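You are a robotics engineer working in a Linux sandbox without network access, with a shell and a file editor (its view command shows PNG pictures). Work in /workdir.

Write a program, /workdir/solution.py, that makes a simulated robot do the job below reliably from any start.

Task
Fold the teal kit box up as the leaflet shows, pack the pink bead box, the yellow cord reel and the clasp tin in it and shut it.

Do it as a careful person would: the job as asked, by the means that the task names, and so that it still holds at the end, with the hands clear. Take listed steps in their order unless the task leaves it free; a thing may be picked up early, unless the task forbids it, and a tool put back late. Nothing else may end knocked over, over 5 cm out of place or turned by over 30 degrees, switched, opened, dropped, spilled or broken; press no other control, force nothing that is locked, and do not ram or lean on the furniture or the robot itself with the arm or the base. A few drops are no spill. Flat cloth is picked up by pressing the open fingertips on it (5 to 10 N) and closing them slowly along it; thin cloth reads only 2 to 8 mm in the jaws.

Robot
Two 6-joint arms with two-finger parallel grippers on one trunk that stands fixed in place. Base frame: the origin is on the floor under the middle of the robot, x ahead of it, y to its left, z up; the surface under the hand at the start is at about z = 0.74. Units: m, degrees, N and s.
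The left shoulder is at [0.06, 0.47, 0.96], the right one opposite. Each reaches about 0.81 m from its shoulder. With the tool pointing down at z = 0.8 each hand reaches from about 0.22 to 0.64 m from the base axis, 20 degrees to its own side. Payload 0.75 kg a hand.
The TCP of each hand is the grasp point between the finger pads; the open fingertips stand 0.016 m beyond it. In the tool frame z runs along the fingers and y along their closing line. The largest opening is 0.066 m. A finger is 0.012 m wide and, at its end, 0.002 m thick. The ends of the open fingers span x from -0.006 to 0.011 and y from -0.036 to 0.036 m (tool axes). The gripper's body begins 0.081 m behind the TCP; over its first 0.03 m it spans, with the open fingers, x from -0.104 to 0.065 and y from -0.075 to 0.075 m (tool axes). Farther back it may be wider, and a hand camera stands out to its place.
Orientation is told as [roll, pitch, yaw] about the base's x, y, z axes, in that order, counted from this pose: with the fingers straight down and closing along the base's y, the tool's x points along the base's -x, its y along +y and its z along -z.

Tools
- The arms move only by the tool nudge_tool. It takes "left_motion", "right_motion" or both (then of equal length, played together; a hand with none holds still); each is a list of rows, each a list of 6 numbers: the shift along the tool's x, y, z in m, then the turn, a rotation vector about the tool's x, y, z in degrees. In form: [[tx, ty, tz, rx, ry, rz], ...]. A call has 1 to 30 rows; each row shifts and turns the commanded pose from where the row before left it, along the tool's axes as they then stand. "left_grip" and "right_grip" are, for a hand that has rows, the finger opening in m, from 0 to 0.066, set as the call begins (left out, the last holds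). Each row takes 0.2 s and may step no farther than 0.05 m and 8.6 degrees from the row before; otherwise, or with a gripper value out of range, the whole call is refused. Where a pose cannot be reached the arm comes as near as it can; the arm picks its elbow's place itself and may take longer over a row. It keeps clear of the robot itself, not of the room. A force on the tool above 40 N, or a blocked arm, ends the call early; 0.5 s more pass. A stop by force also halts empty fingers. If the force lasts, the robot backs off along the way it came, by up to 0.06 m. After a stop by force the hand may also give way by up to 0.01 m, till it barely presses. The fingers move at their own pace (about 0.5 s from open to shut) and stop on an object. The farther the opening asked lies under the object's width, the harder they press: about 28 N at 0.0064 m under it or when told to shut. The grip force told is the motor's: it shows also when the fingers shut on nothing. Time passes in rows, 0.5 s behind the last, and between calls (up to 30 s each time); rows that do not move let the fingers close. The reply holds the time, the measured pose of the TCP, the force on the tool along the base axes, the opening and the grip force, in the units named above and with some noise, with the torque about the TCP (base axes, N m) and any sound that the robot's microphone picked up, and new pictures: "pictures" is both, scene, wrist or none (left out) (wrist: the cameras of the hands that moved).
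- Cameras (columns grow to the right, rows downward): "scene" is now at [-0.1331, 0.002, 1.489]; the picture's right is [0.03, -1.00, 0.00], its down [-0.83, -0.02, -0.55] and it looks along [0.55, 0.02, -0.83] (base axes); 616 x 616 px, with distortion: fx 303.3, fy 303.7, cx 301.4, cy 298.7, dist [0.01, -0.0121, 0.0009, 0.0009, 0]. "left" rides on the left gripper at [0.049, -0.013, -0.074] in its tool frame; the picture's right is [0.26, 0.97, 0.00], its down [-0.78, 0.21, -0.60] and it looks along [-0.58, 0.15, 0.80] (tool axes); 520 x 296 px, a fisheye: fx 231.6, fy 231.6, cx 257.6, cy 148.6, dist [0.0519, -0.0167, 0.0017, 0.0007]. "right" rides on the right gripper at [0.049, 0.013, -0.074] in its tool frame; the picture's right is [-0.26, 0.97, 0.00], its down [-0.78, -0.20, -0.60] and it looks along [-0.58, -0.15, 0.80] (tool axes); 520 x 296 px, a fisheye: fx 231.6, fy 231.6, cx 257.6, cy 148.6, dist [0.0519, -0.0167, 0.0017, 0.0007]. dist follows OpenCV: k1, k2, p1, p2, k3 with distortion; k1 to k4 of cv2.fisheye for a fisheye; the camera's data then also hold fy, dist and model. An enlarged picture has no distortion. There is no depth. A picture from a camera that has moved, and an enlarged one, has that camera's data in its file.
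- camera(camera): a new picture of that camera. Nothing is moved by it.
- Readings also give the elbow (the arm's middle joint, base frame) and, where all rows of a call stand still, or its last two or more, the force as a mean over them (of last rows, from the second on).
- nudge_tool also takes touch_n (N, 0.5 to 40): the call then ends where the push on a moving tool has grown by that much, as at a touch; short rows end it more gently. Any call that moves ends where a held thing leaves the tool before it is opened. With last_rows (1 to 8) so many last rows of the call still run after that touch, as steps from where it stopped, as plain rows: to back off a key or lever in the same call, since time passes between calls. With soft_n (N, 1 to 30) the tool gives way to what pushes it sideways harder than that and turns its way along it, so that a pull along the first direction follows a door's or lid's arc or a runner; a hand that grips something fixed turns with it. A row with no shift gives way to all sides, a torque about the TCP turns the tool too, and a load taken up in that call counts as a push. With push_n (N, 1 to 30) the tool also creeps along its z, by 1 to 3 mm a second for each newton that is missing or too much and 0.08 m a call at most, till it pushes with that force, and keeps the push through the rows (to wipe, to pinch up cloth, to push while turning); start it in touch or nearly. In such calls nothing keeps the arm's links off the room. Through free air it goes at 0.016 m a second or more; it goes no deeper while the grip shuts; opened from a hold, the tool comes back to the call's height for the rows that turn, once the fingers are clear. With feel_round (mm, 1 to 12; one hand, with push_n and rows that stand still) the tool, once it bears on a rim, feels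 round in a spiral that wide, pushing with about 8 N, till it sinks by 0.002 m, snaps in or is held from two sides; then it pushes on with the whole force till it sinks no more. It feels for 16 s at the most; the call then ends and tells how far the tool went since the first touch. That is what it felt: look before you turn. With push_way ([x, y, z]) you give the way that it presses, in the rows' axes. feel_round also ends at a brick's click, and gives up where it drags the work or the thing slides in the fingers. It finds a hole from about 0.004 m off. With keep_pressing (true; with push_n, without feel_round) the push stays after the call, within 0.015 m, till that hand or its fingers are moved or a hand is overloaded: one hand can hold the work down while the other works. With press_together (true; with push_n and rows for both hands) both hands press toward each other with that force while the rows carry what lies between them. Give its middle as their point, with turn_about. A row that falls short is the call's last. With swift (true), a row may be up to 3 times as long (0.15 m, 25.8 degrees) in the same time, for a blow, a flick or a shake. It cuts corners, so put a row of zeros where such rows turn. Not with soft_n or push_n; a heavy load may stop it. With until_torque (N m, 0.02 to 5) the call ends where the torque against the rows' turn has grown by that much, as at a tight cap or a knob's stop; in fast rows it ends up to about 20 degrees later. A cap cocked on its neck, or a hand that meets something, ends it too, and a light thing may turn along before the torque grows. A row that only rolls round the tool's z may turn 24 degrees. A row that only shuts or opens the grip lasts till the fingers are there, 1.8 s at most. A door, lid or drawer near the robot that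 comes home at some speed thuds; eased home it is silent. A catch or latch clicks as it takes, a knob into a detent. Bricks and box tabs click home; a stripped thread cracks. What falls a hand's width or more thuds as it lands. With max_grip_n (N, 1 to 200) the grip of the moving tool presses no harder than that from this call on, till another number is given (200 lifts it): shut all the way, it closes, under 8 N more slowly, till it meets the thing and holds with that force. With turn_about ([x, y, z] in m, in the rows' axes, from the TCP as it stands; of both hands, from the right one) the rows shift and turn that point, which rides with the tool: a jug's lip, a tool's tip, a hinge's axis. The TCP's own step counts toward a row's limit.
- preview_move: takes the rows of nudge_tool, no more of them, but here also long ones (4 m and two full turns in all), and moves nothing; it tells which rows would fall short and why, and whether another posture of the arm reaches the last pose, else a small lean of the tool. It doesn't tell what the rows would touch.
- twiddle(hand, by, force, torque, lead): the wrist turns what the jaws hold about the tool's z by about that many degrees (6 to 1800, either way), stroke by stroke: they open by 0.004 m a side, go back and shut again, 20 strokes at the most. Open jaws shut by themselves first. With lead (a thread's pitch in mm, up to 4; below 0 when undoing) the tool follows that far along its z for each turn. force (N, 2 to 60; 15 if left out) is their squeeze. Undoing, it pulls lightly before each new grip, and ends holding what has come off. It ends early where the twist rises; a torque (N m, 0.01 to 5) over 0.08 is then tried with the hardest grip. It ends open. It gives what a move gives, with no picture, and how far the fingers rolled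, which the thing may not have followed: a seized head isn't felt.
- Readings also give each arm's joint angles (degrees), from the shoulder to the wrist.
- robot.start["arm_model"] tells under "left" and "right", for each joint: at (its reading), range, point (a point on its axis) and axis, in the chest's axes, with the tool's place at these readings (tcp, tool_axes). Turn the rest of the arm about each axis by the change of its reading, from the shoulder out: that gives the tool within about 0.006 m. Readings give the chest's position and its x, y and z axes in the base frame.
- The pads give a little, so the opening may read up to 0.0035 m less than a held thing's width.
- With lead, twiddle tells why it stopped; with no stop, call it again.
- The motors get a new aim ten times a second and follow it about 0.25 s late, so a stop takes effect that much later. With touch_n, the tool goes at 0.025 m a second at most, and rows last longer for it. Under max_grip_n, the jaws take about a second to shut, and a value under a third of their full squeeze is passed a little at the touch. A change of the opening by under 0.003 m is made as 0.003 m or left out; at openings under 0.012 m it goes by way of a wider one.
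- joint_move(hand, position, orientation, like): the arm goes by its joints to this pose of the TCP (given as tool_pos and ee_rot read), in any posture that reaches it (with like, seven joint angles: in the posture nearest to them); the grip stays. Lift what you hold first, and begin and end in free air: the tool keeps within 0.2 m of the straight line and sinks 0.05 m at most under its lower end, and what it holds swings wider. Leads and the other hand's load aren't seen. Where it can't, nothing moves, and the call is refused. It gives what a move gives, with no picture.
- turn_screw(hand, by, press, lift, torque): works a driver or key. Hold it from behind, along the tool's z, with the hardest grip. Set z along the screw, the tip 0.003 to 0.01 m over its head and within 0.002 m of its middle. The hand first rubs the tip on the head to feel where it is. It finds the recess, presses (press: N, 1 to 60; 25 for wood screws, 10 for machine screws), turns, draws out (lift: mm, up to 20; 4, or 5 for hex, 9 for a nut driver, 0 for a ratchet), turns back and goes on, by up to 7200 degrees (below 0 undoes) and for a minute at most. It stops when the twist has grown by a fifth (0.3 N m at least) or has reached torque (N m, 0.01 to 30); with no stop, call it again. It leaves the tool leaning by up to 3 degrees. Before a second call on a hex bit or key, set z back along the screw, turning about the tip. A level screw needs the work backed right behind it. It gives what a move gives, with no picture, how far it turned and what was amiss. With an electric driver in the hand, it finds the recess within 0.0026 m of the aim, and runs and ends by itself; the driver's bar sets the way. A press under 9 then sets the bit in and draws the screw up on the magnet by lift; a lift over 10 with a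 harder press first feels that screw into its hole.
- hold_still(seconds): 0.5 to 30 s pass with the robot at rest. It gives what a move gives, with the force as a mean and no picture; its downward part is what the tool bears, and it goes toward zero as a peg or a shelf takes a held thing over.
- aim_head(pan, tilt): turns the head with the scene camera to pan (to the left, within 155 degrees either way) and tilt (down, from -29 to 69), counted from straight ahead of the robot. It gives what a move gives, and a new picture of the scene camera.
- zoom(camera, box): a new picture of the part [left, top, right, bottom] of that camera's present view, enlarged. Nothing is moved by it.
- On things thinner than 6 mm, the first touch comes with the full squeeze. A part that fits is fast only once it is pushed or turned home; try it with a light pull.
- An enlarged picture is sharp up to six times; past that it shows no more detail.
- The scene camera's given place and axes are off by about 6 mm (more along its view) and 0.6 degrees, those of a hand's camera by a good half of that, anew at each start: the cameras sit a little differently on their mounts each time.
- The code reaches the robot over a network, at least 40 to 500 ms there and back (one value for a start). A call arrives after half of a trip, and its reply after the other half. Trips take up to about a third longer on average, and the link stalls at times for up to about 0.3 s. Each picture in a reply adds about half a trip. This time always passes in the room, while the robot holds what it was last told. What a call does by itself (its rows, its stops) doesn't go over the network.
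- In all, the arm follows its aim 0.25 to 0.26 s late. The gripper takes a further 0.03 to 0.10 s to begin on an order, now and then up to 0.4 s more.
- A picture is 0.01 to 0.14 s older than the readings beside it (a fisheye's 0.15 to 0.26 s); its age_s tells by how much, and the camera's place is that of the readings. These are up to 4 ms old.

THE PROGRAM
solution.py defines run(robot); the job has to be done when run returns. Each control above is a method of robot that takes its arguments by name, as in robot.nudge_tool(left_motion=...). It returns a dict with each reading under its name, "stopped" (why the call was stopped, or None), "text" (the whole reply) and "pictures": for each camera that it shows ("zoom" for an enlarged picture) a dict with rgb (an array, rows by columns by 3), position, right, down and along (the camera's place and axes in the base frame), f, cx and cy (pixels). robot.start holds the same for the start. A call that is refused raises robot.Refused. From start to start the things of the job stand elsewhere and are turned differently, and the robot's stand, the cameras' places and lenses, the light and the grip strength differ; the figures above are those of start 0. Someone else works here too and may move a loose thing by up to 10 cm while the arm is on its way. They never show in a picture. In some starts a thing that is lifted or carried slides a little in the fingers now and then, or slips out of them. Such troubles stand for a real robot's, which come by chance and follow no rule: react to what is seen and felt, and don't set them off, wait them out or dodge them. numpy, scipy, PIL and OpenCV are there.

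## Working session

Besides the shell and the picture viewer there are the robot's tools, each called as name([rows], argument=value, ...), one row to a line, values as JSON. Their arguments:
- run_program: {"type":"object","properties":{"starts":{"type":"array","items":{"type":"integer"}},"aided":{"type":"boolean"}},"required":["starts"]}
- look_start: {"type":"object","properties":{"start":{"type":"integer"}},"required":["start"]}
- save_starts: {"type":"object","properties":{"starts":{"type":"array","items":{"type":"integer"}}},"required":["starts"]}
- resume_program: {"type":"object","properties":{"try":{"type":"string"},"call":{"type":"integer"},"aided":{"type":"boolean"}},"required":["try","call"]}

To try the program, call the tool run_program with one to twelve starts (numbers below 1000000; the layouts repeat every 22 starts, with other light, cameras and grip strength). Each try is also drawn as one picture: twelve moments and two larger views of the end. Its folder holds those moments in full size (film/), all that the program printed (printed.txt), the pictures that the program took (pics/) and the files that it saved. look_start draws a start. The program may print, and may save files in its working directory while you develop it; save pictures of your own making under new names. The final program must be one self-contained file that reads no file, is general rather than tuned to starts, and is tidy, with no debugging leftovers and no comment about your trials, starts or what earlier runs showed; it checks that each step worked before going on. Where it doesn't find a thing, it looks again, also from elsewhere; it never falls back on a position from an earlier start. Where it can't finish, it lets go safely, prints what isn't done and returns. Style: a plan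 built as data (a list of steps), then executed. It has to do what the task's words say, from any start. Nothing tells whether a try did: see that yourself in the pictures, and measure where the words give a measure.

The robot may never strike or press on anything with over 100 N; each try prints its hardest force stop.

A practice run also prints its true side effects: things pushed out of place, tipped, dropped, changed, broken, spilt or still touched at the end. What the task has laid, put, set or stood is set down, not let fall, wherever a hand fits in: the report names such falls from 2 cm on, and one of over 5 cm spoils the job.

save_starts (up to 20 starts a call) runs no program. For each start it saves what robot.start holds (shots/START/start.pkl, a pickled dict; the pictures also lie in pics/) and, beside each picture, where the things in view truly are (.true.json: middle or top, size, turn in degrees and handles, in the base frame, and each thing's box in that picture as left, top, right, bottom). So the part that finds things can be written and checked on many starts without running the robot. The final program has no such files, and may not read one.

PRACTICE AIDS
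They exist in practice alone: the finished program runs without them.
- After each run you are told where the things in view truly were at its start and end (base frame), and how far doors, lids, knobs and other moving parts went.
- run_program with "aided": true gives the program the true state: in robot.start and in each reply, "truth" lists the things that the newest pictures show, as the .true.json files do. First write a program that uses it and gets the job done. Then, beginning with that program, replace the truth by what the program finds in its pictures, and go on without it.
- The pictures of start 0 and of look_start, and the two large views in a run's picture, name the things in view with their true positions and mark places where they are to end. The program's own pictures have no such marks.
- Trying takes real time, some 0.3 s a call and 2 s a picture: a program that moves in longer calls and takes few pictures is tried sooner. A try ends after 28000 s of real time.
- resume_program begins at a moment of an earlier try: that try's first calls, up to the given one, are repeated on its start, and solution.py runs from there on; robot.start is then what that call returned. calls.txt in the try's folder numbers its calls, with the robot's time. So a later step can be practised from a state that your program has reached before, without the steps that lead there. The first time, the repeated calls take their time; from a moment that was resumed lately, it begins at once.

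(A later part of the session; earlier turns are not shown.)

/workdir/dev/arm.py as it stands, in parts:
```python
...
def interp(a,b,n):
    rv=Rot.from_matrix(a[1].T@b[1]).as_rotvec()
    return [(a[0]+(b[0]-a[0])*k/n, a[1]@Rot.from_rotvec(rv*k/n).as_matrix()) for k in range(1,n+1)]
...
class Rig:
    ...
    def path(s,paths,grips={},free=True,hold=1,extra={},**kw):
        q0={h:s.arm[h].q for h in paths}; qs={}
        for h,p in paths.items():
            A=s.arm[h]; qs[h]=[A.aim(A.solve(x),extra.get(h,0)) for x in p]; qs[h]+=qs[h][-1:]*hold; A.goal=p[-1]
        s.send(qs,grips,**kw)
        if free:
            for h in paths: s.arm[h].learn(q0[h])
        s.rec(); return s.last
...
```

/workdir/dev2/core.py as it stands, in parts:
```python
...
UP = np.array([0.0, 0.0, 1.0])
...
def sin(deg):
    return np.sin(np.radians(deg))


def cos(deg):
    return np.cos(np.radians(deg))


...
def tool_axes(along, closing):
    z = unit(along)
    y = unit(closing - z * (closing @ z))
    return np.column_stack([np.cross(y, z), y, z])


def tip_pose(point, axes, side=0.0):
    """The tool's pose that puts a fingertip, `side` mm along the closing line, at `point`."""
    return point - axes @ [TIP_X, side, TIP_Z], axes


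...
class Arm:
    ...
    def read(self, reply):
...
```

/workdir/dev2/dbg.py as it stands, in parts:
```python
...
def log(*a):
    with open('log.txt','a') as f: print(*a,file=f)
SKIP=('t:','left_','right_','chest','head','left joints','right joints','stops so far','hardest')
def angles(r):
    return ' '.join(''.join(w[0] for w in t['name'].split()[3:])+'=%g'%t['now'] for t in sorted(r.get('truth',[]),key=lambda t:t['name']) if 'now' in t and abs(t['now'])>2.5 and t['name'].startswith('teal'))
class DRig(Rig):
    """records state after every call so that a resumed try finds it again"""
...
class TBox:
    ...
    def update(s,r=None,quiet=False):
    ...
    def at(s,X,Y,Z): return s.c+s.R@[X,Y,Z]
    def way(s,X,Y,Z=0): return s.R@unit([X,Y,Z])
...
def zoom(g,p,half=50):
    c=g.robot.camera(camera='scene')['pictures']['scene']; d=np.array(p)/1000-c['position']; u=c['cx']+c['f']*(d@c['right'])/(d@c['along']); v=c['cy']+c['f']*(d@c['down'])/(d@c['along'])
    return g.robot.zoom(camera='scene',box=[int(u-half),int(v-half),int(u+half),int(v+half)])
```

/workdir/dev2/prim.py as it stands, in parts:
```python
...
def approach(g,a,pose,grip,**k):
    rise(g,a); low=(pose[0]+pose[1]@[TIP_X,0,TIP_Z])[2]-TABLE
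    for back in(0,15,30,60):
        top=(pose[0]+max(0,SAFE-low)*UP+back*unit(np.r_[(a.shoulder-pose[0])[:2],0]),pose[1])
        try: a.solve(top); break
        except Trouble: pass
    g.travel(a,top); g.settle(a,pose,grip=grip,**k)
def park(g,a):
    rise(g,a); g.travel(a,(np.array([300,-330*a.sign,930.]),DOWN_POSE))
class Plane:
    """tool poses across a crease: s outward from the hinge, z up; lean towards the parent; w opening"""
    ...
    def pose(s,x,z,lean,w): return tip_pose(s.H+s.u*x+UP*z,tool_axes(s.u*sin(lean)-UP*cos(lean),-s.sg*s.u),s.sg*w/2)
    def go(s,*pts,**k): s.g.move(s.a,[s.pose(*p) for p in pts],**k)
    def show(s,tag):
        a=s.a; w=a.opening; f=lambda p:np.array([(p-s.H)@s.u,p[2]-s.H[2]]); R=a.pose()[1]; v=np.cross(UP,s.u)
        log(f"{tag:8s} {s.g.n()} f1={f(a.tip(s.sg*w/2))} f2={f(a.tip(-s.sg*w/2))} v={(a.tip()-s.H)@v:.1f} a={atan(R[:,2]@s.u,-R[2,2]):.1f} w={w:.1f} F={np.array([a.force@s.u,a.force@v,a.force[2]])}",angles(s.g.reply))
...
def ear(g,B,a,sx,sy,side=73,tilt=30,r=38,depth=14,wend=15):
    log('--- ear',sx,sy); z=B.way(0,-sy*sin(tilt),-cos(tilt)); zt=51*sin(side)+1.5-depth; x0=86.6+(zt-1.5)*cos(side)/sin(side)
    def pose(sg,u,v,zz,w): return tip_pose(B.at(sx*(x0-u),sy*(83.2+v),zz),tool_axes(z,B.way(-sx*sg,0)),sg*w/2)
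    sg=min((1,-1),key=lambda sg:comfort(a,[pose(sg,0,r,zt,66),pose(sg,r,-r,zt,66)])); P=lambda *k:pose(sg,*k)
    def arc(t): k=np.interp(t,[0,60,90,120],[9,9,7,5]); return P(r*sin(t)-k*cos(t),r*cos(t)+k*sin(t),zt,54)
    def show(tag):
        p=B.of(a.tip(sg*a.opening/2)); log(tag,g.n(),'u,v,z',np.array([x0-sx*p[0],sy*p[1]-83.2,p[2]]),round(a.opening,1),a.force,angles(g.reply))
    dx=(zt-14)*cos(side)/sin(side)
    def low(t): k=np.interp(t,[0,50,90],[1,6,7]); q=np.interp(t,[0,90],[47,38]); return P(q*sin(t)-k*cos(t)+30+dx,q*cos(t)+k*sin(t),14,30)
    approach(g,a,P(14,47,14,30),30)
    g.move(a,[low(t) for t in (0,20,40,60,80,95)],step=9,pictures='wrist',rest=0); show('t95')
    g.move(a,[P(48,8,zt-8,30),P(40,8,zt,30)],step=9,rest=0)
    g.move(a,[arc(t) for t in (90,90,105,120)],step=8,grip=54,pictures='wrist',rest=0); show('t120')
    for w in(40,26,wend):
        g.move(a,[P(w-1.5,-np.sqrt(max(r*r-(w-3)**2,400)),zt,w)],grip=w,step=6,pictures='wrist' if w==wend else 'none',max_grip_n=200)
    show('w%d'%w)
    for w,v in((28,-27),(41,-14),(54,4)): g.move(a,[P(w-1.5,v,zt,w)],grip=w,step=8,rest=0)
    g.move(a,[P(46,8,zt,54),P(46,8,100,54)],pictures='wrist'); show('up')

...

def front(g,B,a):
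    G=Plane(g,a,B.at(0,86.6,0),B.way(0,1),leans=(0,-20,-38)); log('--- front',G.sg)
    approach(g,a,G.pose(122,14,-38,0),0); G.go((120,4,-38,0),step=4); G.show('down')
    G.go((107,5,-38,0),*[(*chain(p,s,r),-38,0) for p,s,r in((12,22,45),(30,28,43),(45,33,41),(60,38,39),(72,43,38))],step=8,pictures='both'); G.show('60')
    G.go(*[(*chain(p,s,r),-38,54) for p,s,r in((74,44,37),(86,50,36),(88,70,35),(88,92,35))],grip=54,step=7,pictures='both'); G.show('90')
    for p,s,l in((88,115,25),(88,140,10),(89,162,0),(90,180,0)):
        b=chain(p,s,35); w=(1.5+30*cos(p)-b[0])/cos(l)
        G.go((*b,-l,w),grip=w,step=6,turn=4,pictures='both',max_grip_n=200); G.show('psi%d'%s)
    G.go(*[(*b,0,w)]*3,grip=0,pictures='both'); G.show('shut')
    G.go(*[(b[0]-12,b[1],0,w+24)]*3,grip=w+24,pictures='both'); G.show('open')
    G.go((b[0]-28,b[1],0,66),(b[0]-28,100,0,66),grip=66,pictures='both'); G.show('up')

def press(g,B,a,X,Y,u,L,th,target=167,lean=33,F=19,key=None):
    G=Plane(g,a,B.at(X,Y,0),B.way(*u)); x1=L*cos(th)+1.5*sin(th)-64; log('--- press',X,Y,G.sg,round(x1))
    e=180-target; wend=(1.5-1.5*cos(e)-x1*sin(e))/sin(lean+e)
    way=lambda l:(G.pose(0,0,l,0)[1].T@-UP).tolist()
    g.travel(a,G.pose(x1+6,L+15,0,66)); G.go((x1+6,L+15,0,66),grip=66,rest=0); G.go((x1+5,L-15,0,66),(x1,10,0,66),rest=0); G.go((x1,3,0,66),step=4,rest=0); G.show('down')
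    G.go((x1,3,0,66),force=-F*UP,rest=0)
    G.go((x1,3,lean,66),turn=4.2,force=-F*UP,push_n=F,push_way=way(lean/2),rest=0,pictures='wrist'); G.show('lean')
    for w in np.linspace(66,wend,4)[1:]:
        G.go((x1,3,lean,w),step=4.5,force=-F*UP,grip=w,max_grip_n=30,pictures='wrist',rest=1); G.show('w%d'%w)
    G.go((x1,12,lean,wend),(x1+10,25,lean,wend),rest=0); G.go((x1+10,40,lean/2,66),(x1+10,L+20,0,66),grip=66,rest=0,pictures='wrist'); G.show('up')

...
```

resume_program(try="041_start8", call=313, aided=true)

```text
start 8: the program ran to its end; ended at 758 s after 91 calls; force stops 0; side effects: none; picture: runs/042_start8/film.png
truly, at the start (base frame, m): teal kit box middle [0.446, 0.062, 0.741], turned 180.0 degrees; pink bead box middle [0.488, 0.357, 0.75], turned -105.0 degrees; teal kit box inside top [0.446, 0.06, 0.743], turned 180.0 degrees; yellow cord reel middle [0.666, 0.228, 0.75], turned 134.0 degrees; clasp tin middle [0.611, -0.292, 0.749], turned 34.0 degrees; teal kit box right lid wing middle [0.344, -0.163, 0.741], turned to 0.0 degrees (shut 90.0, open 0.0); teal kit box right back ear middle [0.333, -0.051, 0.741], turned to 0.0 degrees (shut 90.0, open 0.0); teal kit box lid middle [0.446, -0.16, 0.741], turned to 0.0 degrees (shut 90.0, open 0.0); teal kit box back wall middle [0.446, -0.052, 0.741], turned to -0.0 degrees (shut 90.0, open 0.0); teal kit box right front ear middle [0.333, 0.174, 0.741], turned to -0.0 degrees (shut 90.0, open 0.0); teal kit box wall top middle [0.446, 0.205, 0.741], turned to -0.0 degrees (shut 90.0, open 0.0); teal kit box inner wall middle [0.446, 0.234, 0.741], turned to -0.0 degrees (shut 90.0, open 0.0); teal kit box front wall middle [0.446, 0.175, 0.741], turned to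 -0.0 degrees (shut 90.0, open 0.0); teal kit box lid flap middle [0.446, -0.263, 0.741], turned to 0.0 degrees (shut 90.0, open 0.0); teal kit box right side middle [0.333, 0.062, 0.741], turned to -0.0 degrees (shut 90.0, open 0.0); teal kit box left lid wing middle [0.549, -0.163, 0.741], turned to 0.0 degrees (shut 90.0, open 0.0)
truly, at the end (base frame, m): teal kit box middle [0.388, 0.067, 0.742], turned -179.0 degrees; pink bead box middle [0.488, 0.357, 0.75], turned -105.0 degrees; teal kit box inside top [0.388, 0.065, 0.743], turned -179.0 degrees; yellow cord reel middle [0.666, 0.228, 0.75], turned 134.0 degrees; clasp tin middle [0.611, -0.292, 0.749], turned 34.0 degrees; teal kit box back wall middle [0.389, -0.046, 0.742], turned to -0.0 degrees (shut 90.0, open 0.0); teal kit box left back ear middle [0.451, -0.017, 0.772], turned to 87.8 degrees (shut 90.0, open 0.0); teal kit box right back ear middle [0.318, -0.018, 0.778], turned to 89.0 degrees (shut 90.0, open 0.0); teal kit box left side middle [0.479, 0.068, 0.768], turned to 80.8 degrees (shut 90.0, open 0.0); teal kit box right side middle [0.29, 0.066, 0.766], turned to 65.2 degrees (shut 90.0, open 0.0); teal kit box left front ear middle [0.449, 0.152, 0.772], turned to 88.3 degrees (shut 90.0, open 0.0); teal kit box front wall middle [0.386, 0.173, 0.759], turned to 41.8 degrees (shut 90.0, open 0.0); teal kit box right front ear middle [0.313, 0.163, 0.776], turned to 62.2 degrees (shut 90.0, open 0.0); teal kit box wall top middle [0.386, 0.195, 0.78], turned to 6.9 degrees (shut 90.0, open 0.0); teal kit box inner wall middle [0.386, 0.209, 0.805], turned to 14.9 degrees (shut 90.0, open 0.0); teal kit box lid middle [0.391, -0.154, 0.741], turned to 0.0 degrees (shut 90.0, open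 0.0)
truly, parts that move: teal kit box right lid wing turns from 90 (shut) to 0 (open) degrees: 0 at the start, 0 to 0 on the way, 0 at the end; teal kit box right back ear turns from 90 (shut) to 0 (open) degrees: 0 at the start, -14.6 to 166.6 on the way, 89 at the end; teal kit box lid turns from 90 (shut) to 0 (open) degrees: 0 at the start, -0.1 to 0.1 on the way, 0 at the end; teal kit box back wall turns from 90 (shut) to 0 (open) degrees: -0 at the start, -0.2 to 0.9 on the way, -0 at the end; teal kit box right front ear turns from 90 (shut) to 0 (open) degrees: -0 at the start, -14.5 to 88.2 on the way, 62.2 at the end; teal kit box wall top turns from 90 (shut) to 0 (open) degrees: -0 at the start, -0 to 19.7 on the way, 6.9 at the end; teal kit box inner wall turns from 90 (shut) to 0 (open) degrees: -0 at the start, -0 to 34.2 on the way, 14.9 at the end; teal kit box front wall turns from 90 (shut) to 0 (open) degrees: -0 at the start, -0.7 to 85.2 on the way, 41.8 at the end
```

```bash
cd /workdir; dev/l | cut -c1-190
```

```text
resumed /workdir/runs/041_start8/st.pkl
box #2 [386.5  88.9] 0.6 6 iw=12.5 ls=80.8 rbe=-3.2 rfe=-3.1 rs=82
--- ear 1 1
t95 #7 u,v,z [72.7  4.7 13.2] 29.6 [-2.5  2.4  0.7] iw=12.5 lfe=89 ls=80.6 rbe=-3.2 rfe=-3 rs=82 wt=4.6
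t120 #9 u,v,z [ 35.5 -13.7  37.2] 53.6 [-3.4  2.6  1.1] iw=12.5 lfe=115.1 ls=71.2 rbe=-3.2 rs=82 wt=4.6
w15 #12 u,v,z [ 12.1 -36.3  37.7] 12.8 [-1.3  2.1  1.9] iw=12.5 lfe=167.7 ls=81.2 rbe=-3.2 rs=82 wt=4.6
up #16 u,v,z [46.3  8.8 98.6] 54.0 [ 0.4 -0.9 -2.2] iw=12.5 lfe=89.1 ls=81.1 rbe=-3.2 rs=82 wt=4.6
box #17 [386.8  88.6] 0.5 6 iw=12.5 lfe=89.1 ls=81.1 rbe=-3.2 rs=82 wt=4.6
--- ear -1 1
t95 #21 u,v,z [71.1  4.8 13.7] 30.0 [-1.2  1.9  1.5] iw=12.5 lfe=89 ls=81.1 rbe=-3.2 rfe=88.2 rs=82.6 wt=4.6
t120 #23 u,v,z [ 34.3 -13.5  37.1] 54.0 [-2.   1.2  1.6] iw=12.5 lfe=89 ls=81.1 rbe=-3.2 rfe=45.1 rs=69.2 wt=4.6
w15 #26 u,v,z [ 12.3 -34.7  36.8] 15.2 [-0.4  0.7  1.6] iw=12.5 lfe=89 ls=81 rbe=-3.2 rfe=45 rs=84.5 wt=4.6
up #30 u,v,z [44.9  7.9 98.8] 54.2 [-1.  -0.4 -2.8] iw=12.5 ls=81 rbe=-3.2 rfe=45 rs=82.9 wt=4.6
box #31 [386.8  88.6] 0.5 6 iw=12.5 ls=81 rbe=-3.2 rfe=45 rs=82.9 wt=4.6
hold #38 [-1.4  2.1 -1.3] [ 3.7 -3.8 20.1] [ 32.4  29.8 112.   24.3  33.  -77. ]
box #39 [385.2  86.4] 0.5 5 iw=12.5 lfe=89 ls=81 rbe=-3.2 rfe=42.8 rs=82.8 wt=4.6
--- ear 1 -1
t95 #42 u,v,z [72.   5.5 12.7] 30.0 [-2.9 -4.8  1. ] iw=12.5 lbe=91.4 lfe=89 ls=81.4 rbe=-3.2 rfe=42.8 wt=4.6
t120 #44 u,v,z [ 35.4 -12.7  37.2] 54.0 [-5.1 -5.8  1.4] iw=12.5 lbe=115.8 lfe=89 ls=72.8 rfe=42.8 rs=82.8 wt=4.7
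w15 #47 u,v,z [ 12.  -34.4  37. ] 13.3 [-4.8 -6.4  1.4] iw=12.5 lbe=166.8 lfe=88.9 ls=82.8 rbe=-3.2 rfe=42.8 rs=82.8 wt=4.7
up #51 u,v,z [46.3  8.6 99.4] 54.2 [-1.1 -0.3 -1.1] iw=12.5 lbe=88.8 lfe=88.9 ls=80.9 rfe=42.8 rs=82.8 wt=4.7
box #52 [385.2  87.3] 0.7 6 iw=12.5 lbe=88.8 lfe=88.9 ls=80.9 rfe=42.8 rs=82.7 wt=4.7
--- ear -1 -1
t95 #56 u,v,z [72.2  5.3 12.4] 30.2 [-1.7 -4.1  0.6] iw=12.5 lbe=88.8 lfe=88.9 rbe=92.5 rfe=42.6 rs=83 wt=4.7
t120 #58 u,v,z [ 35.4 -12.1  37.1] 54.2 [-2.1 -4.5  1. ] iw=12.5 lbe=88.8 lfe=88.9 ls=80.9 rbe=117 rfe=42.6 rs=78.1 wt=4.7
w15 #61 u,v,z [ 12.7 -35.   37.3] 13.4 [-2.1 -4.8  1.5] iw=12.5 lbe=88.8 lfe=88.9 ls=80.9 rbe=166.6 rfe=38.5 rs=85 wt=4.7
up #65 u,v,z [44.6  8.2 99.1] 54.4 [-0.8 -0.8 -1.6] iw=12.5 lbe=88.8 lfe=88.9 ls=80.9 rbe=90 rfe=38.5 rs=82.6 wt=4.7
box #66 [384.8  87.8] 0.7 5 iw=12.5 lbe=88.8 lfe=88.9 ls=80.9 rbe=90 rfe=38.5 rs=82.6 wt=4.7
hold #73 [0.8 0.5 2.6] [ 1.5  3.9 15.1] [ 52.9  52.6  68.8  21.1  41.  124.9]
box #74 [383.4  89.8] 0.8 6 lbe=88.7 lfe=88.9 ls=80.9 rbe=89.9 rfe=38.5 rs=82.6
--- front -1
down     #77 f1=[120.    3.7] f2=[120.    3.7] v=0.5 a=-38.1 w=0.0 F=[-0.1  2.   1.6] iw=12.5 lbe=88.7 lfe=88.9 ls=80.9 rbe=89.9 rfe=38.5 rs=82.6 wt=4.7
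60       #78 f1=[ 2.7 93.4] f2=[ 2.7 93.4] v=0.5 a=-37.9 w=0.0 F=[3.6 2.1 1.5] fw=70.6 iw=28.4 lbe=88.7 lfe=88.9 ls=80.9 rbe=89.9 rfe=79.3 rs=61.9 wt=16.1
90       #79 f1=[-35.9  60.6] f2=[ 7.2 27.2] v=-0.5 a=-37.8 w=54.6 F=[4.8 1.9 2.5] fw=78.5 iw=14 lbe=88.7 lfe=89.1 ls=80.9 rbe=89.9 rfe=83.9 rs=63.8 wt=5.8
    > stopped in row 4 (left hand): the held thing left the tool; the commanded pose is now the measured one
psi115   #81 f1=[-36.2  50.7] f2=[ 2.9 32. ] v=-2.6 a=-25.5 w=43.4 F=[5.6 3.1 0.3] fw=85.2 iw=10.4 lbe=88.7 lfe=89 ls=80.9 rbe=89.9 rfe=87.3 rs=64.2 wt=4.8
psi140   #82 f1=[-30.5  39.8] f2=[ 1.7 33.6] v=-3.9 a=-10.9 w=32.8 F=[3.8 3.6 0.5] fw=74.2 iw=11.2 lbe=88.4 lfe=89 ls=80.9 rbe=89.5 rfe=82 rs=64.8 wt=4.6
psi162   #83 f1=[-21.   31.6] f2=[-0.  31.3] v=-3.3 a=-0.8 w=21.0 F=[3.  3.3 0.2] fw=68.2 iw=11.2 lbe=88.2 lfe=88.7 ls=80.9 rbe=89.3 rfe=79.1 rs=65.6 wt=4.8
psi180   #84 f1=[-11.4  27.2] f2=[-0.4 27. ] v=-3.8 a=-0.9 w=11.0 F=[0.  0.  8.9] fw=65 iw=11.2 lbe=88 lfe=88.5 ls=80.8 rbe=89.2 rfe=77.6 rs=66 wt=8.7
shut     #85 f1=[-10.2  29.2] f2=[-7.3 29.1] v=-3.9 a=-1.3 w=2.9 F=[-1.4  1.8  4.7] fw=82 iw=11.2 lbe=87.9 lfe=88.4 ls=80.8 rbe=89.1 rfe=85.9 rs=65.5 wt=6.5
open     #86 f1=[-25.9  29.3] f2=[ 7.8 28.4] v=-3.8 a=-1.4 w=33.7 F=[-0.5 -2.  -0.7] fw=62 iw=13.6 lbe=87.9 lfe=88.3 ls=80.8 rbe=89 rfe=76.3 rs=66.6 wt=6.4
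up       #87 f1=[-37.2 107.7] f2=[ 28.6 106.9] v=-3.1 a=-0.7 w=65.8 F=[ 0.8 -0.1 -2.1] fw=41.8 iw=14.9 lbe=87.8 lfe=88.3 ls=80.8 rbe=89 rfe=62.2 rs=65.2 wt=6.9
box #90 [387.9  66.8] 0.7 6 fw=41.8 iw=14.9 lbe=87.8 lfe=88.3 ls=80.8 rbe=89 rfe=62.2 rs=65.2 wt=6.9
```

```bash
cd /workdir
python3 - <<'E'
s=open('dev2/prim.py').read()
s=s.replace("def pose(sg,u,v,zz,w): return tip_pose(B.at(sx*(x0-u),sy*(83.2+v),zz),tool_axes(z,B.way(-sx*sg,0)),sg*w/2)","def pose(sg,u,v,zz,w,yaw=0): return tip_pose(B.at(sx*(x0-u),sy*(83.2+v),zz),rz(-sx*sy*yaw)@tool_axes(z,B.way(-sx*sg,0)),sg*w/2)")
s=s.replace("q=np.interp(t,[0,90],[47,38]); return P(q*sin(t)-k*cos(t)+30+dx,q*cos(t)+k*sin(t),14,30)","q=np.interp(t,[0,90],[47,38]); y=np.interp(t,[30,90],[0,20]); return P(q*sin(t)-k*cos(t)+30*cos(y)+dx,q*cos(t)+k*sin(t)+30*sin(y),14,30,y)")
s=s.replace("for t in (0,20,40,60,80,95)]","for t in (0,20,40,60,80,100)]")
s=s.replace("[P(48,8,zt-8,30),P(40,8,zt,30)]","[P(50,11,zt-12,30,14),P(40,8,zt,30)]")
s=s.replace("((12,22,45),(30,28,43),(45,33,41),(60,38,39),(72,43,38))","((12,22,45),(25,27,42))")
s=s.replace("((74,44,37),(86,50,36),(88,70,35),(88,92,35))","((38,31,38),(38,31,38),(50,35,37),(62,39,36),(74,44,36),(86,50,35),(88,70,35),(88,92,35))")
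open('dev2/prim.py','w').write(s)
E
```

```text
(no output)
```

resume_program(try="041_start8", call=313, aided=true)

```text
start 8: the program ran to its end; ended at 756 s after 90 calls; force stops 0; side effects: none; picture: runs/043_start8/film.png
truly, at the start (base frame, m): teal kit box middle [0.446, 0.062, 0.741], turned 180.0 degrees; pink bead box middle [0.488, 0.357, 0.75], turned -105.0 degrees; teal kit box inside top [0.446, 0.06, 0.743], turned 180.0 degrees; yellow cord reel middle [0.666, 0.228, 0.75], turned 134.0 degrees; clasp tin middle [0.611, -0.292, 0.749], turned 34.0 degrees; teal kit box right lid wing middle [0.344, -0.163, 0.741], turned to 0.0 degrees (shut 90.0, open 0.0); teal kit box right back ear middle [0.333, -0.051, 0.741], turned to 0.0 degrees (shut 90.0, open 0.0); teal kit box lid middle [0.446, -0.16, 0.741], turned to 0.0 degrees (shut 90.0, open 0.0); teal kit box back wall middle [0.446, -0.052, 0.741], turned to -0.0 degrees (shut 90.0, open 0.0); teal kit box right front ear middle [0.333, 0.174, 0.741], turned to -0.0 degrees (shut 90.0, open 0.0); teal kit box wall top middle [0.446, 0.205, 0.741], turned to -0.0 degrees (shut 90.0, open 0.0); teal kit box inner wall middle [0.446, 0.234, 0.741], turned to -0.0 degrees (shut 90.0, open 0.0); teal kit box front wall middle [0.446, 0.175, 0.741], turned to -0.0 degrees (shut 90.0, open 0.0); teal kit box lid flap middle [0.446, -0.263, 0.741], turned to 0.0 degrees (shut 90.0, open 0.0); teal kit box right side middle [0.333, 0.062, 0.741], turned to -0.0 degrees (shut 90.0, open 0.0); teal kit box left lid wing middle [0.549, -0.163, 0.741], turned to 0.0 degrees (shut 90.0, open 0.0)
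truly, at the end (base frame, m): teal kit box middle [0.385, 0.09, 0.742], turned -180.0 degrees; pink bead box middle [0.488, 0.357, 0.75], turned -105.0 degrees; teal kit box inside top [0.385, 0.089, 0.743], turned -180.0 degrees; yellow cord reel middle [0.666, 0.228, 0.75], turned 134.0 degrees; clasp tin middle [0.611, -0.292, 0.749], turned 34.0 degrees; teal kit box back wall middle [0.385, -0.023, 0.742], turned to -0.0 degrees (shut 90.0, open 0.0); teal kit box left back ear middle [0.447, 0.006, 0.772], turned to 87.3 degrees (shut 90.0, open 0.0); teal kit box right back ear middle [0.325, 0.005, 0.771], turned to 87.1 degrees (shut 90.0, open 0.0); teal kit box left side middle [0.476, 0.09, 0.768], turned to 81.3 degrees (shut 90.0, open 0.0); teal kit box right side middle [0.295, 0.09, 0.768], turned to 83.2 degrees (shut 90.0, open 0.0); teal kit box left front ear middle [0.446, 0.175, 0.772], turned to 87.7 degrees (shut 90.0, open 0.0); teal kit box right front ear middle [0.324, 0.175, 0.771], turned to 86.6 degrees (shut 90.0, open 0.0); teal kit box front wall middle [0.385, 0.193, 0.762], turned to 51.4 degrees (shut 90.0, open 0.0); teal kit box lid middle [0.386, -0.131, 0.741], turned to 0.0 degrees (shut 90.0, open 0.0); teal kit box inner wall middle [0.385, 0.193, 0.807], turned to 71.6 degrees (shut 90.0, open 0.0); teal kit box wall top middle [0.385, 0.211, 0.786], turned to 15.4 degrees (shut 90.0, open 0.0)
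truly, parts that move: teal kit box right lid wing turns from 90 (shut) to 0 (open) degrees: 0 at the start, 0 to 0 on the way, 0 at the end; teal kit box right back ear turns from 90 (shut) to 0 (open) degrees: 0 at the start, -3.2 to 164.5 on the way, 87.1 at the end; teal kit box lid turns from 90 (shut) to 0 (open) degrees: 0 at the start, -0.1 to 0.1 on the way, 0 at the end; teal kit box back wall turns from 90 (shut) to 0 (open) degrees: -0 at the start, -0.3 to 0.2 on the way, -0 at the end; teal kit box right front ear turns from 90 (shut) to 0 (open) degrees: -0 at the start, -3.1 to 164.4 on the way, 86.6 at the end; teal kit box wall top turns from 90 (shut) to 0 (open) degrees: -0 at the start, -0 to 32.2 on the way, 15.4 at the end; teal kit box inner wall turns from 90 (shut) to 0 (open) degrees: -0 at the start, -0 to 123.2 on the way, 71.6 at the end; teal kit box front wall turns from 90 (shut) to 0 (open) degrees: -0 at the start, -0.1 to 91.2 on the way, 51.4 at the end
```

```bash
cd /workdir; dev/l | cut -c1-190 | sed 's/ iw=12.5//; s/ wt=4.[67]//'
```

```text
resumed /workdir/runs/042_start8/st.pkl
box #2 [386.5  88.9] 0.6 6 ls=80.8 rbe=-3.2 rfe=-3.1 rs=82
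--- ear 1 1
t95 #5 u,v,z [69.8 11.6 13.5] 29.6 [-3.   2.5  1.3] lfe=95.8 ls=81.1 rbe=-3.2 rfe=-3 rs=82
t120 #7 u,v,z [ 36.1 -14.   37. ] 53.6 [-3.6  2.3  0.5] lfe=116.9 ls=75.3 rbe=-3.2 rs=82
w15 #10 u,v,z [ 12.9 -35.2  37.8] 13.4 [-4.   2.5  0.8] lfe=166.8 ls=81.2 rbe=-3.2 rs=82
up #14 u,v,z [46.8  9.  99.6] 53.6 [ 0.3 -0.2 -2.7] lfe=88.1 ls=79.5 rbe=-3.2 rs=82
box #15 [386.6  88.8] 0.5 6 lfe=88.1 ls=79.5 rbe=-3.2 rs=82
--- ear -1 1
t95 #19 u,v,z [68.8 12.1 13.9] 29.5 [-1.7  2.   1.6] lfe=88.1 ls=79.5 rbe=-3.2 rfe=91.4 rs=83
t120 #21 u,v,z [ 34.2 -13.6  37.7] 53.6 [-2.   2.7  0.6] lfe=88.1 ls=79.5 rbe=-3.2 rfe=113.4 rs=78.1
w15 #24 u,v,z [ 12.1 -34.4  36.3] 13.6 [0.6 1.6 0.4] lfe=88.1 ls=79.5 rbe=-3.2 rfe=164.4 rs=86.4
up #28 u,v,z [44.2  7.6 98.8] 54.0 [-0.8 -1.  -4.4] ls=79.5 rbe=-3.2 rfe=86.6 rs=82.9
box #29 [386.6  88.8] 0.5 6 ls=79.5 rbe=-3.2 rfe=86.6 rs=82.9
hold #36 [ 0.1  1.5 -1.4] [ 4.8 -4.4 15.1] [ 32.4  30.  111.7  24.   33.1 -76.3]
box #37 [384.8  86.8] 0.7 5 lfe=88 ls=79.5 rbe=-3.2 rfe=86.5 rs=82.9
--- ear 1 -1
t95 #41 u,v,z [70.5 14.4 11.6] 30.0 [-4.6 -5.3  1.3] lbe=94.3 lfe=88 ls=81.6 rbe=-3.2 rfe=86.5
t120 #43 u,v,z [ 36.2 -12.   35.8] 54.0 [-5.1 -5.2  1.1] lbe=115.6 lfe=88 ls=73.4 rfe=86.5 rs=82.8
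w15 #46 u,v,z [ 13.5 -32.9  35.4] 14.4 [-5.7 -6.6  2.1] lbe=165 lfe=88 ls=82.4 rbe=-3.2 rfe=86.5 rs=82.8
up #50 u,v,z [46.6  9.3 98.3] 53.9 [ 0.1 -0.8 -2.4] lbe=87.7 lfe=88 ls=80.9 rfe=86.5 rs=82.8
box #51 [384.3  87.6] 0.6 6 lbe=87.7 lfe=88 ls=80.9 rfe=86.5 rs=82.8
--- ear -1 -1
t95 #55 u,v,z [70.4 12.4 12.8] 29.9 [-1.2 -4.6  2.1] lbe=87.7 lfe=88 rbe=97.6 rfe=86.5 rs=83.9
t120 #57 u,v,z [ 35.4 -12.7  37.3] 54.0 [-2.  -4.6  0.7] lbe=87.7 lfe=88 ls=80.9 rbe=115.7 rfe=86.5 rs=71.8
w15 #60 u,v,z [ 14.  -33.9  37. ] 14.6 [-2.4 -4.6  1.8] lbe=87.7 lfe=88 ls=80.8 rbe=164.5 rfe=86.5 rs=84.8
up #64 u,v,z [44.9  9.4 98. ] 54.2 [ 0.2 -1.3 -2.2] lbe=87.7 lfe=88 ls=80.8 rbe=87.5 rfe=86.5 rs=81.9
box #65 [383.8  88. ] 0.7 5 lbe=87.7 lfe=88 ls=80.8 rbe=87.5 rfe=86.5 rs=81.9
hold #72 [2.3 1.9 2.8] [ 3.   6.1 17.5] [ 53.   52.7  68.6  20.9  40.7 124.9]
box #73 [383.9  91. ] 0.7 6 lbe=87.7 lfe=88 ls=80.8 rbe=87.4 rfe=86.4 rs=81.9
--- front -1
down     #76 f1=[119.2   3.5] f2=[119.2   3.5] v=0.7 a=-38.1 w=0.0 F=[0.5 1.3 2.6] lbe=87.6 lfe=88 ls=80.8 rbe=87.4 rfe=86.4 rs=81.9
60       #77 f1=[82.6 56.6] f2=[82.6 56.6] v=2.8 a=-37.7 w=0.0 F=[ 1.7  1.  -3. ] fw=19.3 iw=25.4 lbe=87.6 lfe=88 ls=80.8 rbe=87.4 rfe=86.4 rs=81.9 wt=14
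90       #78 f1=[-40.8  64.5] f2=[ 2.4 30.2] v=0.3 a=-38.4 w=55.1 F=[0.8 2.4 6. ] fw=90.9 iw=50.9 lbe=87.6 lfe=94 ls=80.8 rbe=87.4 rfe=93.6 rs=81.7 wt=29.4
psi115   #79 f1=[-36.1  51. ] f2=[ 2.7 32.4] v=-1.1 a=-25.6 w=43.0 F=[4.1 2.4 9.4] fw=91.2 iw=76.5 lbe=87.6 lfe=95.3 ls=81.1 rbe=87.4 rfe=96.8 rs=81.7 wt=26.5
    > stopped in row 3 (left hand): the held thing left the tool; the commanded pose is now the measured one
psi140   #81 f1=[-33.1  43.1] f2=[-0.6 36.7] v=-5.1 a=-11.2 w=33.2 F=[1.3 2.1 3.2] fw=90.4 iw=97.7 lbe=87.6 lfe=91.7 ls=82.9 rbe=87.4 rfe=91.7 rs=83 wt=23.5
psi162   #82 f1=[-27.8  39.6] f2=[-4.  38.9] v=-4.9 a=-1.7 w=23.8 F=[2.4 4.7 9.9] fw=89.2 iw=110.3 lbe=87.4 lfe=89.5 ls=84.2 rbe=87.2 rfe=89.5 rs=84.2 wt=26.3
psi180   #83 f1=[-23.9  38.6] f2=[-4.6 37.9] v=-5.3 a=-1.8 w=19.4 F=[-1.6  1.3 19.3] fw=89.5 iw=116.2 lbe=87.4 lfe=89.5 ls=85.1 rbe=87.2 rfe=89.5 rs=85.1 wt=28.3
shut     #84 f1=[-19.6  37.7] f2=[-4.7 37.2] v=-5.7 a=-1.7 w=14.9 F=[ 0.5  3.  13. ] fw=90.1 iw=123.2 lbe=87.4 lfe=89.7 ls=86.4 rbe=87.2 rfe=89.7 rs=86.4 wt=32.2
open     #85 f1=[-29.   37.4] f2=[ 5.  36.5] v=-5.5 a=-1.6 w=34.0 F=[-0.3 -0.3  2.2] fw=87.9 iw=112.6 lbe=87.4 lfe=89.4 ls=86.3 rbe=87.2 rfe=89.4 rs=86.3 wt=23.4
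up       #86 f1=[-37.  107.1] f2=[ 28.9 106.2] v=-3.8 a=-0.8 w=65.9 F=[-0.8  0.2 -2.8] fw=51.4 iw=71.6 lbe=87.3 lfe=87.7 ls=81.3 rbe=87.1 rfe=86.6 rs=83.2 wt=15.4
box #89 [385.2  90.3] -0.0 6 fw=51.4 iw=71.6 lbe=87.3 lfe=87.7 ls=81.3 rbe=87.1 rfe=86.6 rs=83.2 wt=15.4
```

```bash
cd /workdir
python3 - <<'E'
s=open('dev2/prim.py').read()
i=s.index("def front("); j=s.index("def press(")
s=s[:i]+'''def link(fw,wt,iw,rho,off=1.5):
    d=lambda t:np.array([cos(t),sin(t)])
    return np.array([0,1.5])+52.9*d(fw)+6.8*d(fw+wt)+rho*d(fw+wt+iw)+off*d(fw+wt+iw-90)
def front(g,B,a):
    G=Plane(g,a,B.at(0,86.6,0),B.way(0,1),leans=(0,-20,-38)); log('--- front',G.sg); k=dict(pictures='wrist')
    approach(g,a,G.pose(122,14,-38,0),0); G.go((120,4,-38,0),step=4); G.show('down')
    G.go((107,5,-38,0),*[(*link(*p),-38,0) for p in((12,8,14,45),(25,10,17,42))],step=8,**k); G.show('25')
    G.go(*[(*link(*p),-38,30) for p in((38,11,19,34),(55,11,19,20),(70,11,19,12),(88,12,19,9))],grip=30,step=7,**k); G.show('88')
    for p in((90,35,25,9),(91,58,32,10),(91,78,42,13)):
        G.go((*link(*p),-38,30),step=3,force=8*(G.u*sin(90+p[1]+p[2])*-1+UP*cos(90+p[1]+p[2])),**k); G.show('wt%d'%p[1])
    for p,l in(((90,88,52,19),25),((90,85,68,27),12),((90,72,95,34),3),((90,70,110,34),0)):
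        b=link(*p); w=(1.5-b[0])/cos(l)
        G.go((*b,-l,w),grip=w,step=4,turn=4,max_grip_n=200,**k); G.show('psi%d'%(p[1]+p[2]))
    G.go(*[(*b,0,w)]*3,grip=0,**k); G.show('shut')
    G.go(*[(b[0],b[1]-3,0,w)]*3,force=-22*UP,max_grip_n=10,grip=0,**k); G.show('push')
    G.go(*[(b[0]-5,b[1],0,w+10)]*2,grip=w+10,**k); G.show('open')
    G.go((b[0]-28,b[1],0,66),(b[0]-28,100,0,66),grip=66,pictures='both'); G.show('up')

'''+s[j:]
s=s.replace("""def angles(r):""","""def angles(r):""")
open('dev2/prim.py','w').write(s)
s=open('dev2/dbg.py').read()
s=s.replace("and t['name'].startswith('teal'))","and t['name'].startswith('teal') and not any(k in t['name'] for k in HIDE))").replace("def angles(r):","HIDE=[]\ndef angles(r):")
open('dev2/dbg.py','w').write(s)
E
cat > solution.py <<'E'
import sys; sys.path.insert(0,'/workdir/dev2')
from prim import *
@guard
def run(robot):
    g=DRig(robot); B=TBox(g); a=g.L; HIDE.append('back ear')
    front(g,B,g.L); park(g,g.L); B.update(); zoom(g,B.at(0,40,30),60)
E
```

```text
(no output)
```

resume_program(try="043_start8", call=385, aided=true)

```text
start 8: the program ran to its end; ended at 734 s after 9 calls; force stops 1, the hardest at 40 N; side effects: kb box inner is still touched; picture: runs/044_start8/film.png
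truly, at the start (base frame, m): teal kit box middle [0.446, 0.062, 0.741], turned 180.0 degrees; pink bead box middle [0.488, 0.357, 0.75], turned -105.0 degrees; teal kit box inside top [0.446, 0.06, 0.743], turned 180.0 degrees; yellow cord reel middle [0.666, 0.228, 0.75], turned 134.0 degrees; clasp tin middle [0.611, -0.292, 0.749], turned 34.0 degrees; teal kit box right lid wing middle [0.344, -0.163, 0.741], turned to 0.0 degrees (shut 90.0, open 0.0); teal kit box right back ear middle [0.333, -0.051, 0.741], turned to 0.0 degrees (shut 90.0, open 0.0); teal kit box lid middle [0.446, -0.16, 0.741], turned to 0.0 degrees (shut 90.0, open 0.0); teal kit box back wall middle [0.446, -0.052, 0.741], turned to -0.0 degrees (shut 90.0, open 0.0); teal kit box right front ear middle [0.333, 0.174, 0.741], turned to -0.0 degrees (shut 90.0, open 0.0); teal kit box wall top middle [0.446, 0.205, 0.741], turned to -0.0 degrees (shut 90.0, open 0.0); teal kit box inner wall middle [0.446, 0.234, 0.741], turned to -0.0 degrees (shut 90.0, open 0.0); teal kit box front wall middle [0.446, 0.175, 0.741], turned to -0.0 degrees (shut 90.0, open 0.0); teal kit box lid flap middle [0.446, -0.263, 0.741], turned to 0.0 degrees (shut 90.0, open 0.0); teal kit box right side middle [0.333, 0.062, 0.741], turned to -0.0 degrees (shut 90.0, open 0.0); teal kit box left lid wing middle [0.549, -0.163, 0.741], turned to 0.0 degrees (shut 90.0, open 0.0)
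truly, at the end (base frame, m): teal kit box middle [0.385, 0.089, 0.741], turned -180.0 degrees; pink bead box middle [0.488, 0.357, 0.75], turned -105.0 degrees; teal kit box inside top [0.385, 0.087, 0.743], turned -180.0 degrees; yellow cord reel middle [0.666, 0.228, 0.75], turned 134.0 degrees; clasp tin middle [0.611, -0.292, 0.749], turned 34.0 degrees; teal kit box inner wall middle [0.385, 0.173, 0.794], turned to 16.5 degrees (shut 90.0, open 0.0); teal kit box wall top middle [0.385, 0.202, 0.788], turned to 95.3 degrees (shut 90.0, open 0.0); teal kit box front wall middle [0.385, 0.19, 0.764], turned to 56.8 degrees (shut 90.0, open 0.0); teal kit box back wall middle [0.385, -0.024, 0.742], turned to 0.1 degrees (shut 90.0, open 0.0); teal kit box left back ear middle [0.444, 0.005, 0.77], turned to 87.6 degrees (shut 90.0, open 0.0); teal kit box right back ear middle [0.326, 0.005, 0.77], turned to 87.4 degrees (shut 90.0, open 0.0); teal kit box left front ear middle [0.445, 0.164, 0.77], turned to 107.0 degrees (shut 90.0, open 0.0); teal kit box right front ear middle [0.325, 0.165, 0.769], turned to 104.2 degrees (shut 90.0, open 0.0); teal kit box left side middle [0.473, 0.089, 0.768], turned to 86.3 degrees (shut 90.0, open 0.0); teal kit box right side middle [0.297, 0.089, 0.768], turned to 87.0 degrees (shut 90.0, open 0.0); teal kit box lid middle [0.385, -0.132, 0.742], turned to -0.1 degrees (shut 90.0, open 0.0)
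truly, parts that move: teal kit box right lid wing turns from 90 (shut) to 0 (open) degrees: 0 at the start, 0 to 0 on the way, 0 at the end; teal kit box right back ear turns from 90 (shut) to 0 (open) degrees: 0 at the start, -3.2 to 164.5 on the way, 87.4 at the end; teal kit box lid turns from 90 (shut) to 0 (open) degrees: 0 at the start, -0.1 to 0.1 on the way, -0.1 at the end; teal kit box back wall turns from 90 (shut) to 0 (open) degrees: -0 at the start, -0.3 to 0.2 on the way, 0.1 at the end; teal kit box right front ear turns from 90 (shut) to 0 (open) degrees: -0 at the start, -3.1 to 164.4 on the way, 104.2 at the end; teal kit box wall top turns from 90 (shut) to 0 (open) degrees: -0 at the start, -0 to 95.9 on the way, 95.3 at the end; teal kit box inner wall turns from 90 (shut) to 0 (open) degrees: -0 at the start, -0 to 34.6 on the way, 16.5 at the end; teal kit box front wall turns from 90 (shut) to 0 (open) degrees: -0 at the start, -0.1 to 57.8 on the way, 56.8 at the end
```

```bash
cd /workdir; dev/l | cut -c1-190
```

```text
resumed /workdir/runs/043_start8/st.pkl
box #2 [383.9  91. ] 0.7 6 lbe=87.7 lfe=88 ls=80.8 rbe=87.4 rfe=86.4 rs=81.9
--- front -1
down     #5 f1=[119.6   3.6] f2=[119.6   3.6] v=0.5 a=-37.8 w=0.0 F=[0.7 2.3 2.1] iw=12.5 lfe=88 ls=80.8 rfe=86.4 rs=81.9 wt=4.7
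25       #6 f1=[82.5 55.8] f2=[82.5 55.8] v=2.6 a=-37.5 w=0.0 F=[ 2.1  0.6 -4.1] fw=18.6 iw=26 lfe=88 ls=80.8 rfe=86.4 rs=81.9 wt=14.4
88       #7 f1=[ 0.8 70.3] f2=[24.6 51.7] v=0.1 a=-38.1 w=30.2 F=[7.3 4.5 6.6] fw=46.3 iw=34.6 lfe=88 ls=80.8 rfe=86.4 rs=81.9 wt=63.7
wt35     #8 f1=[-9.2 69.2] f2=[14.2 51. ] v=-0.1 a=-37.9 w=29.6 F=[ 9.8  5.3 15.2] fw=53.6 iw=22.8 lfe=100.1 ls=81.6 rfe=97.9 rs=82.4 wt=86.5
wt58     #9 f1=[-13.4  68.6] f2=[ 9.2 50.7] v=-0.5 a=-38.4 w=28.8 F=[12.4  9.5 24.2] fw=57.8 iw=15.6 lfe=108.6 ls=86.4 rfe=105.7 rs=87 wt=95.9
    > stopped in row 5 (left hand): the force on the tool passed its limit at 40 N (the readings are from after the stop); the commanded pose is now the measured one
FAIL [('run', 167), ('run', 6), ('front', 102), ('go', 30), ('move', 239)] Trouble('stopped in row 5 (left hand): the force on the tool passed its limit at 40 N (the readings are from after 
```

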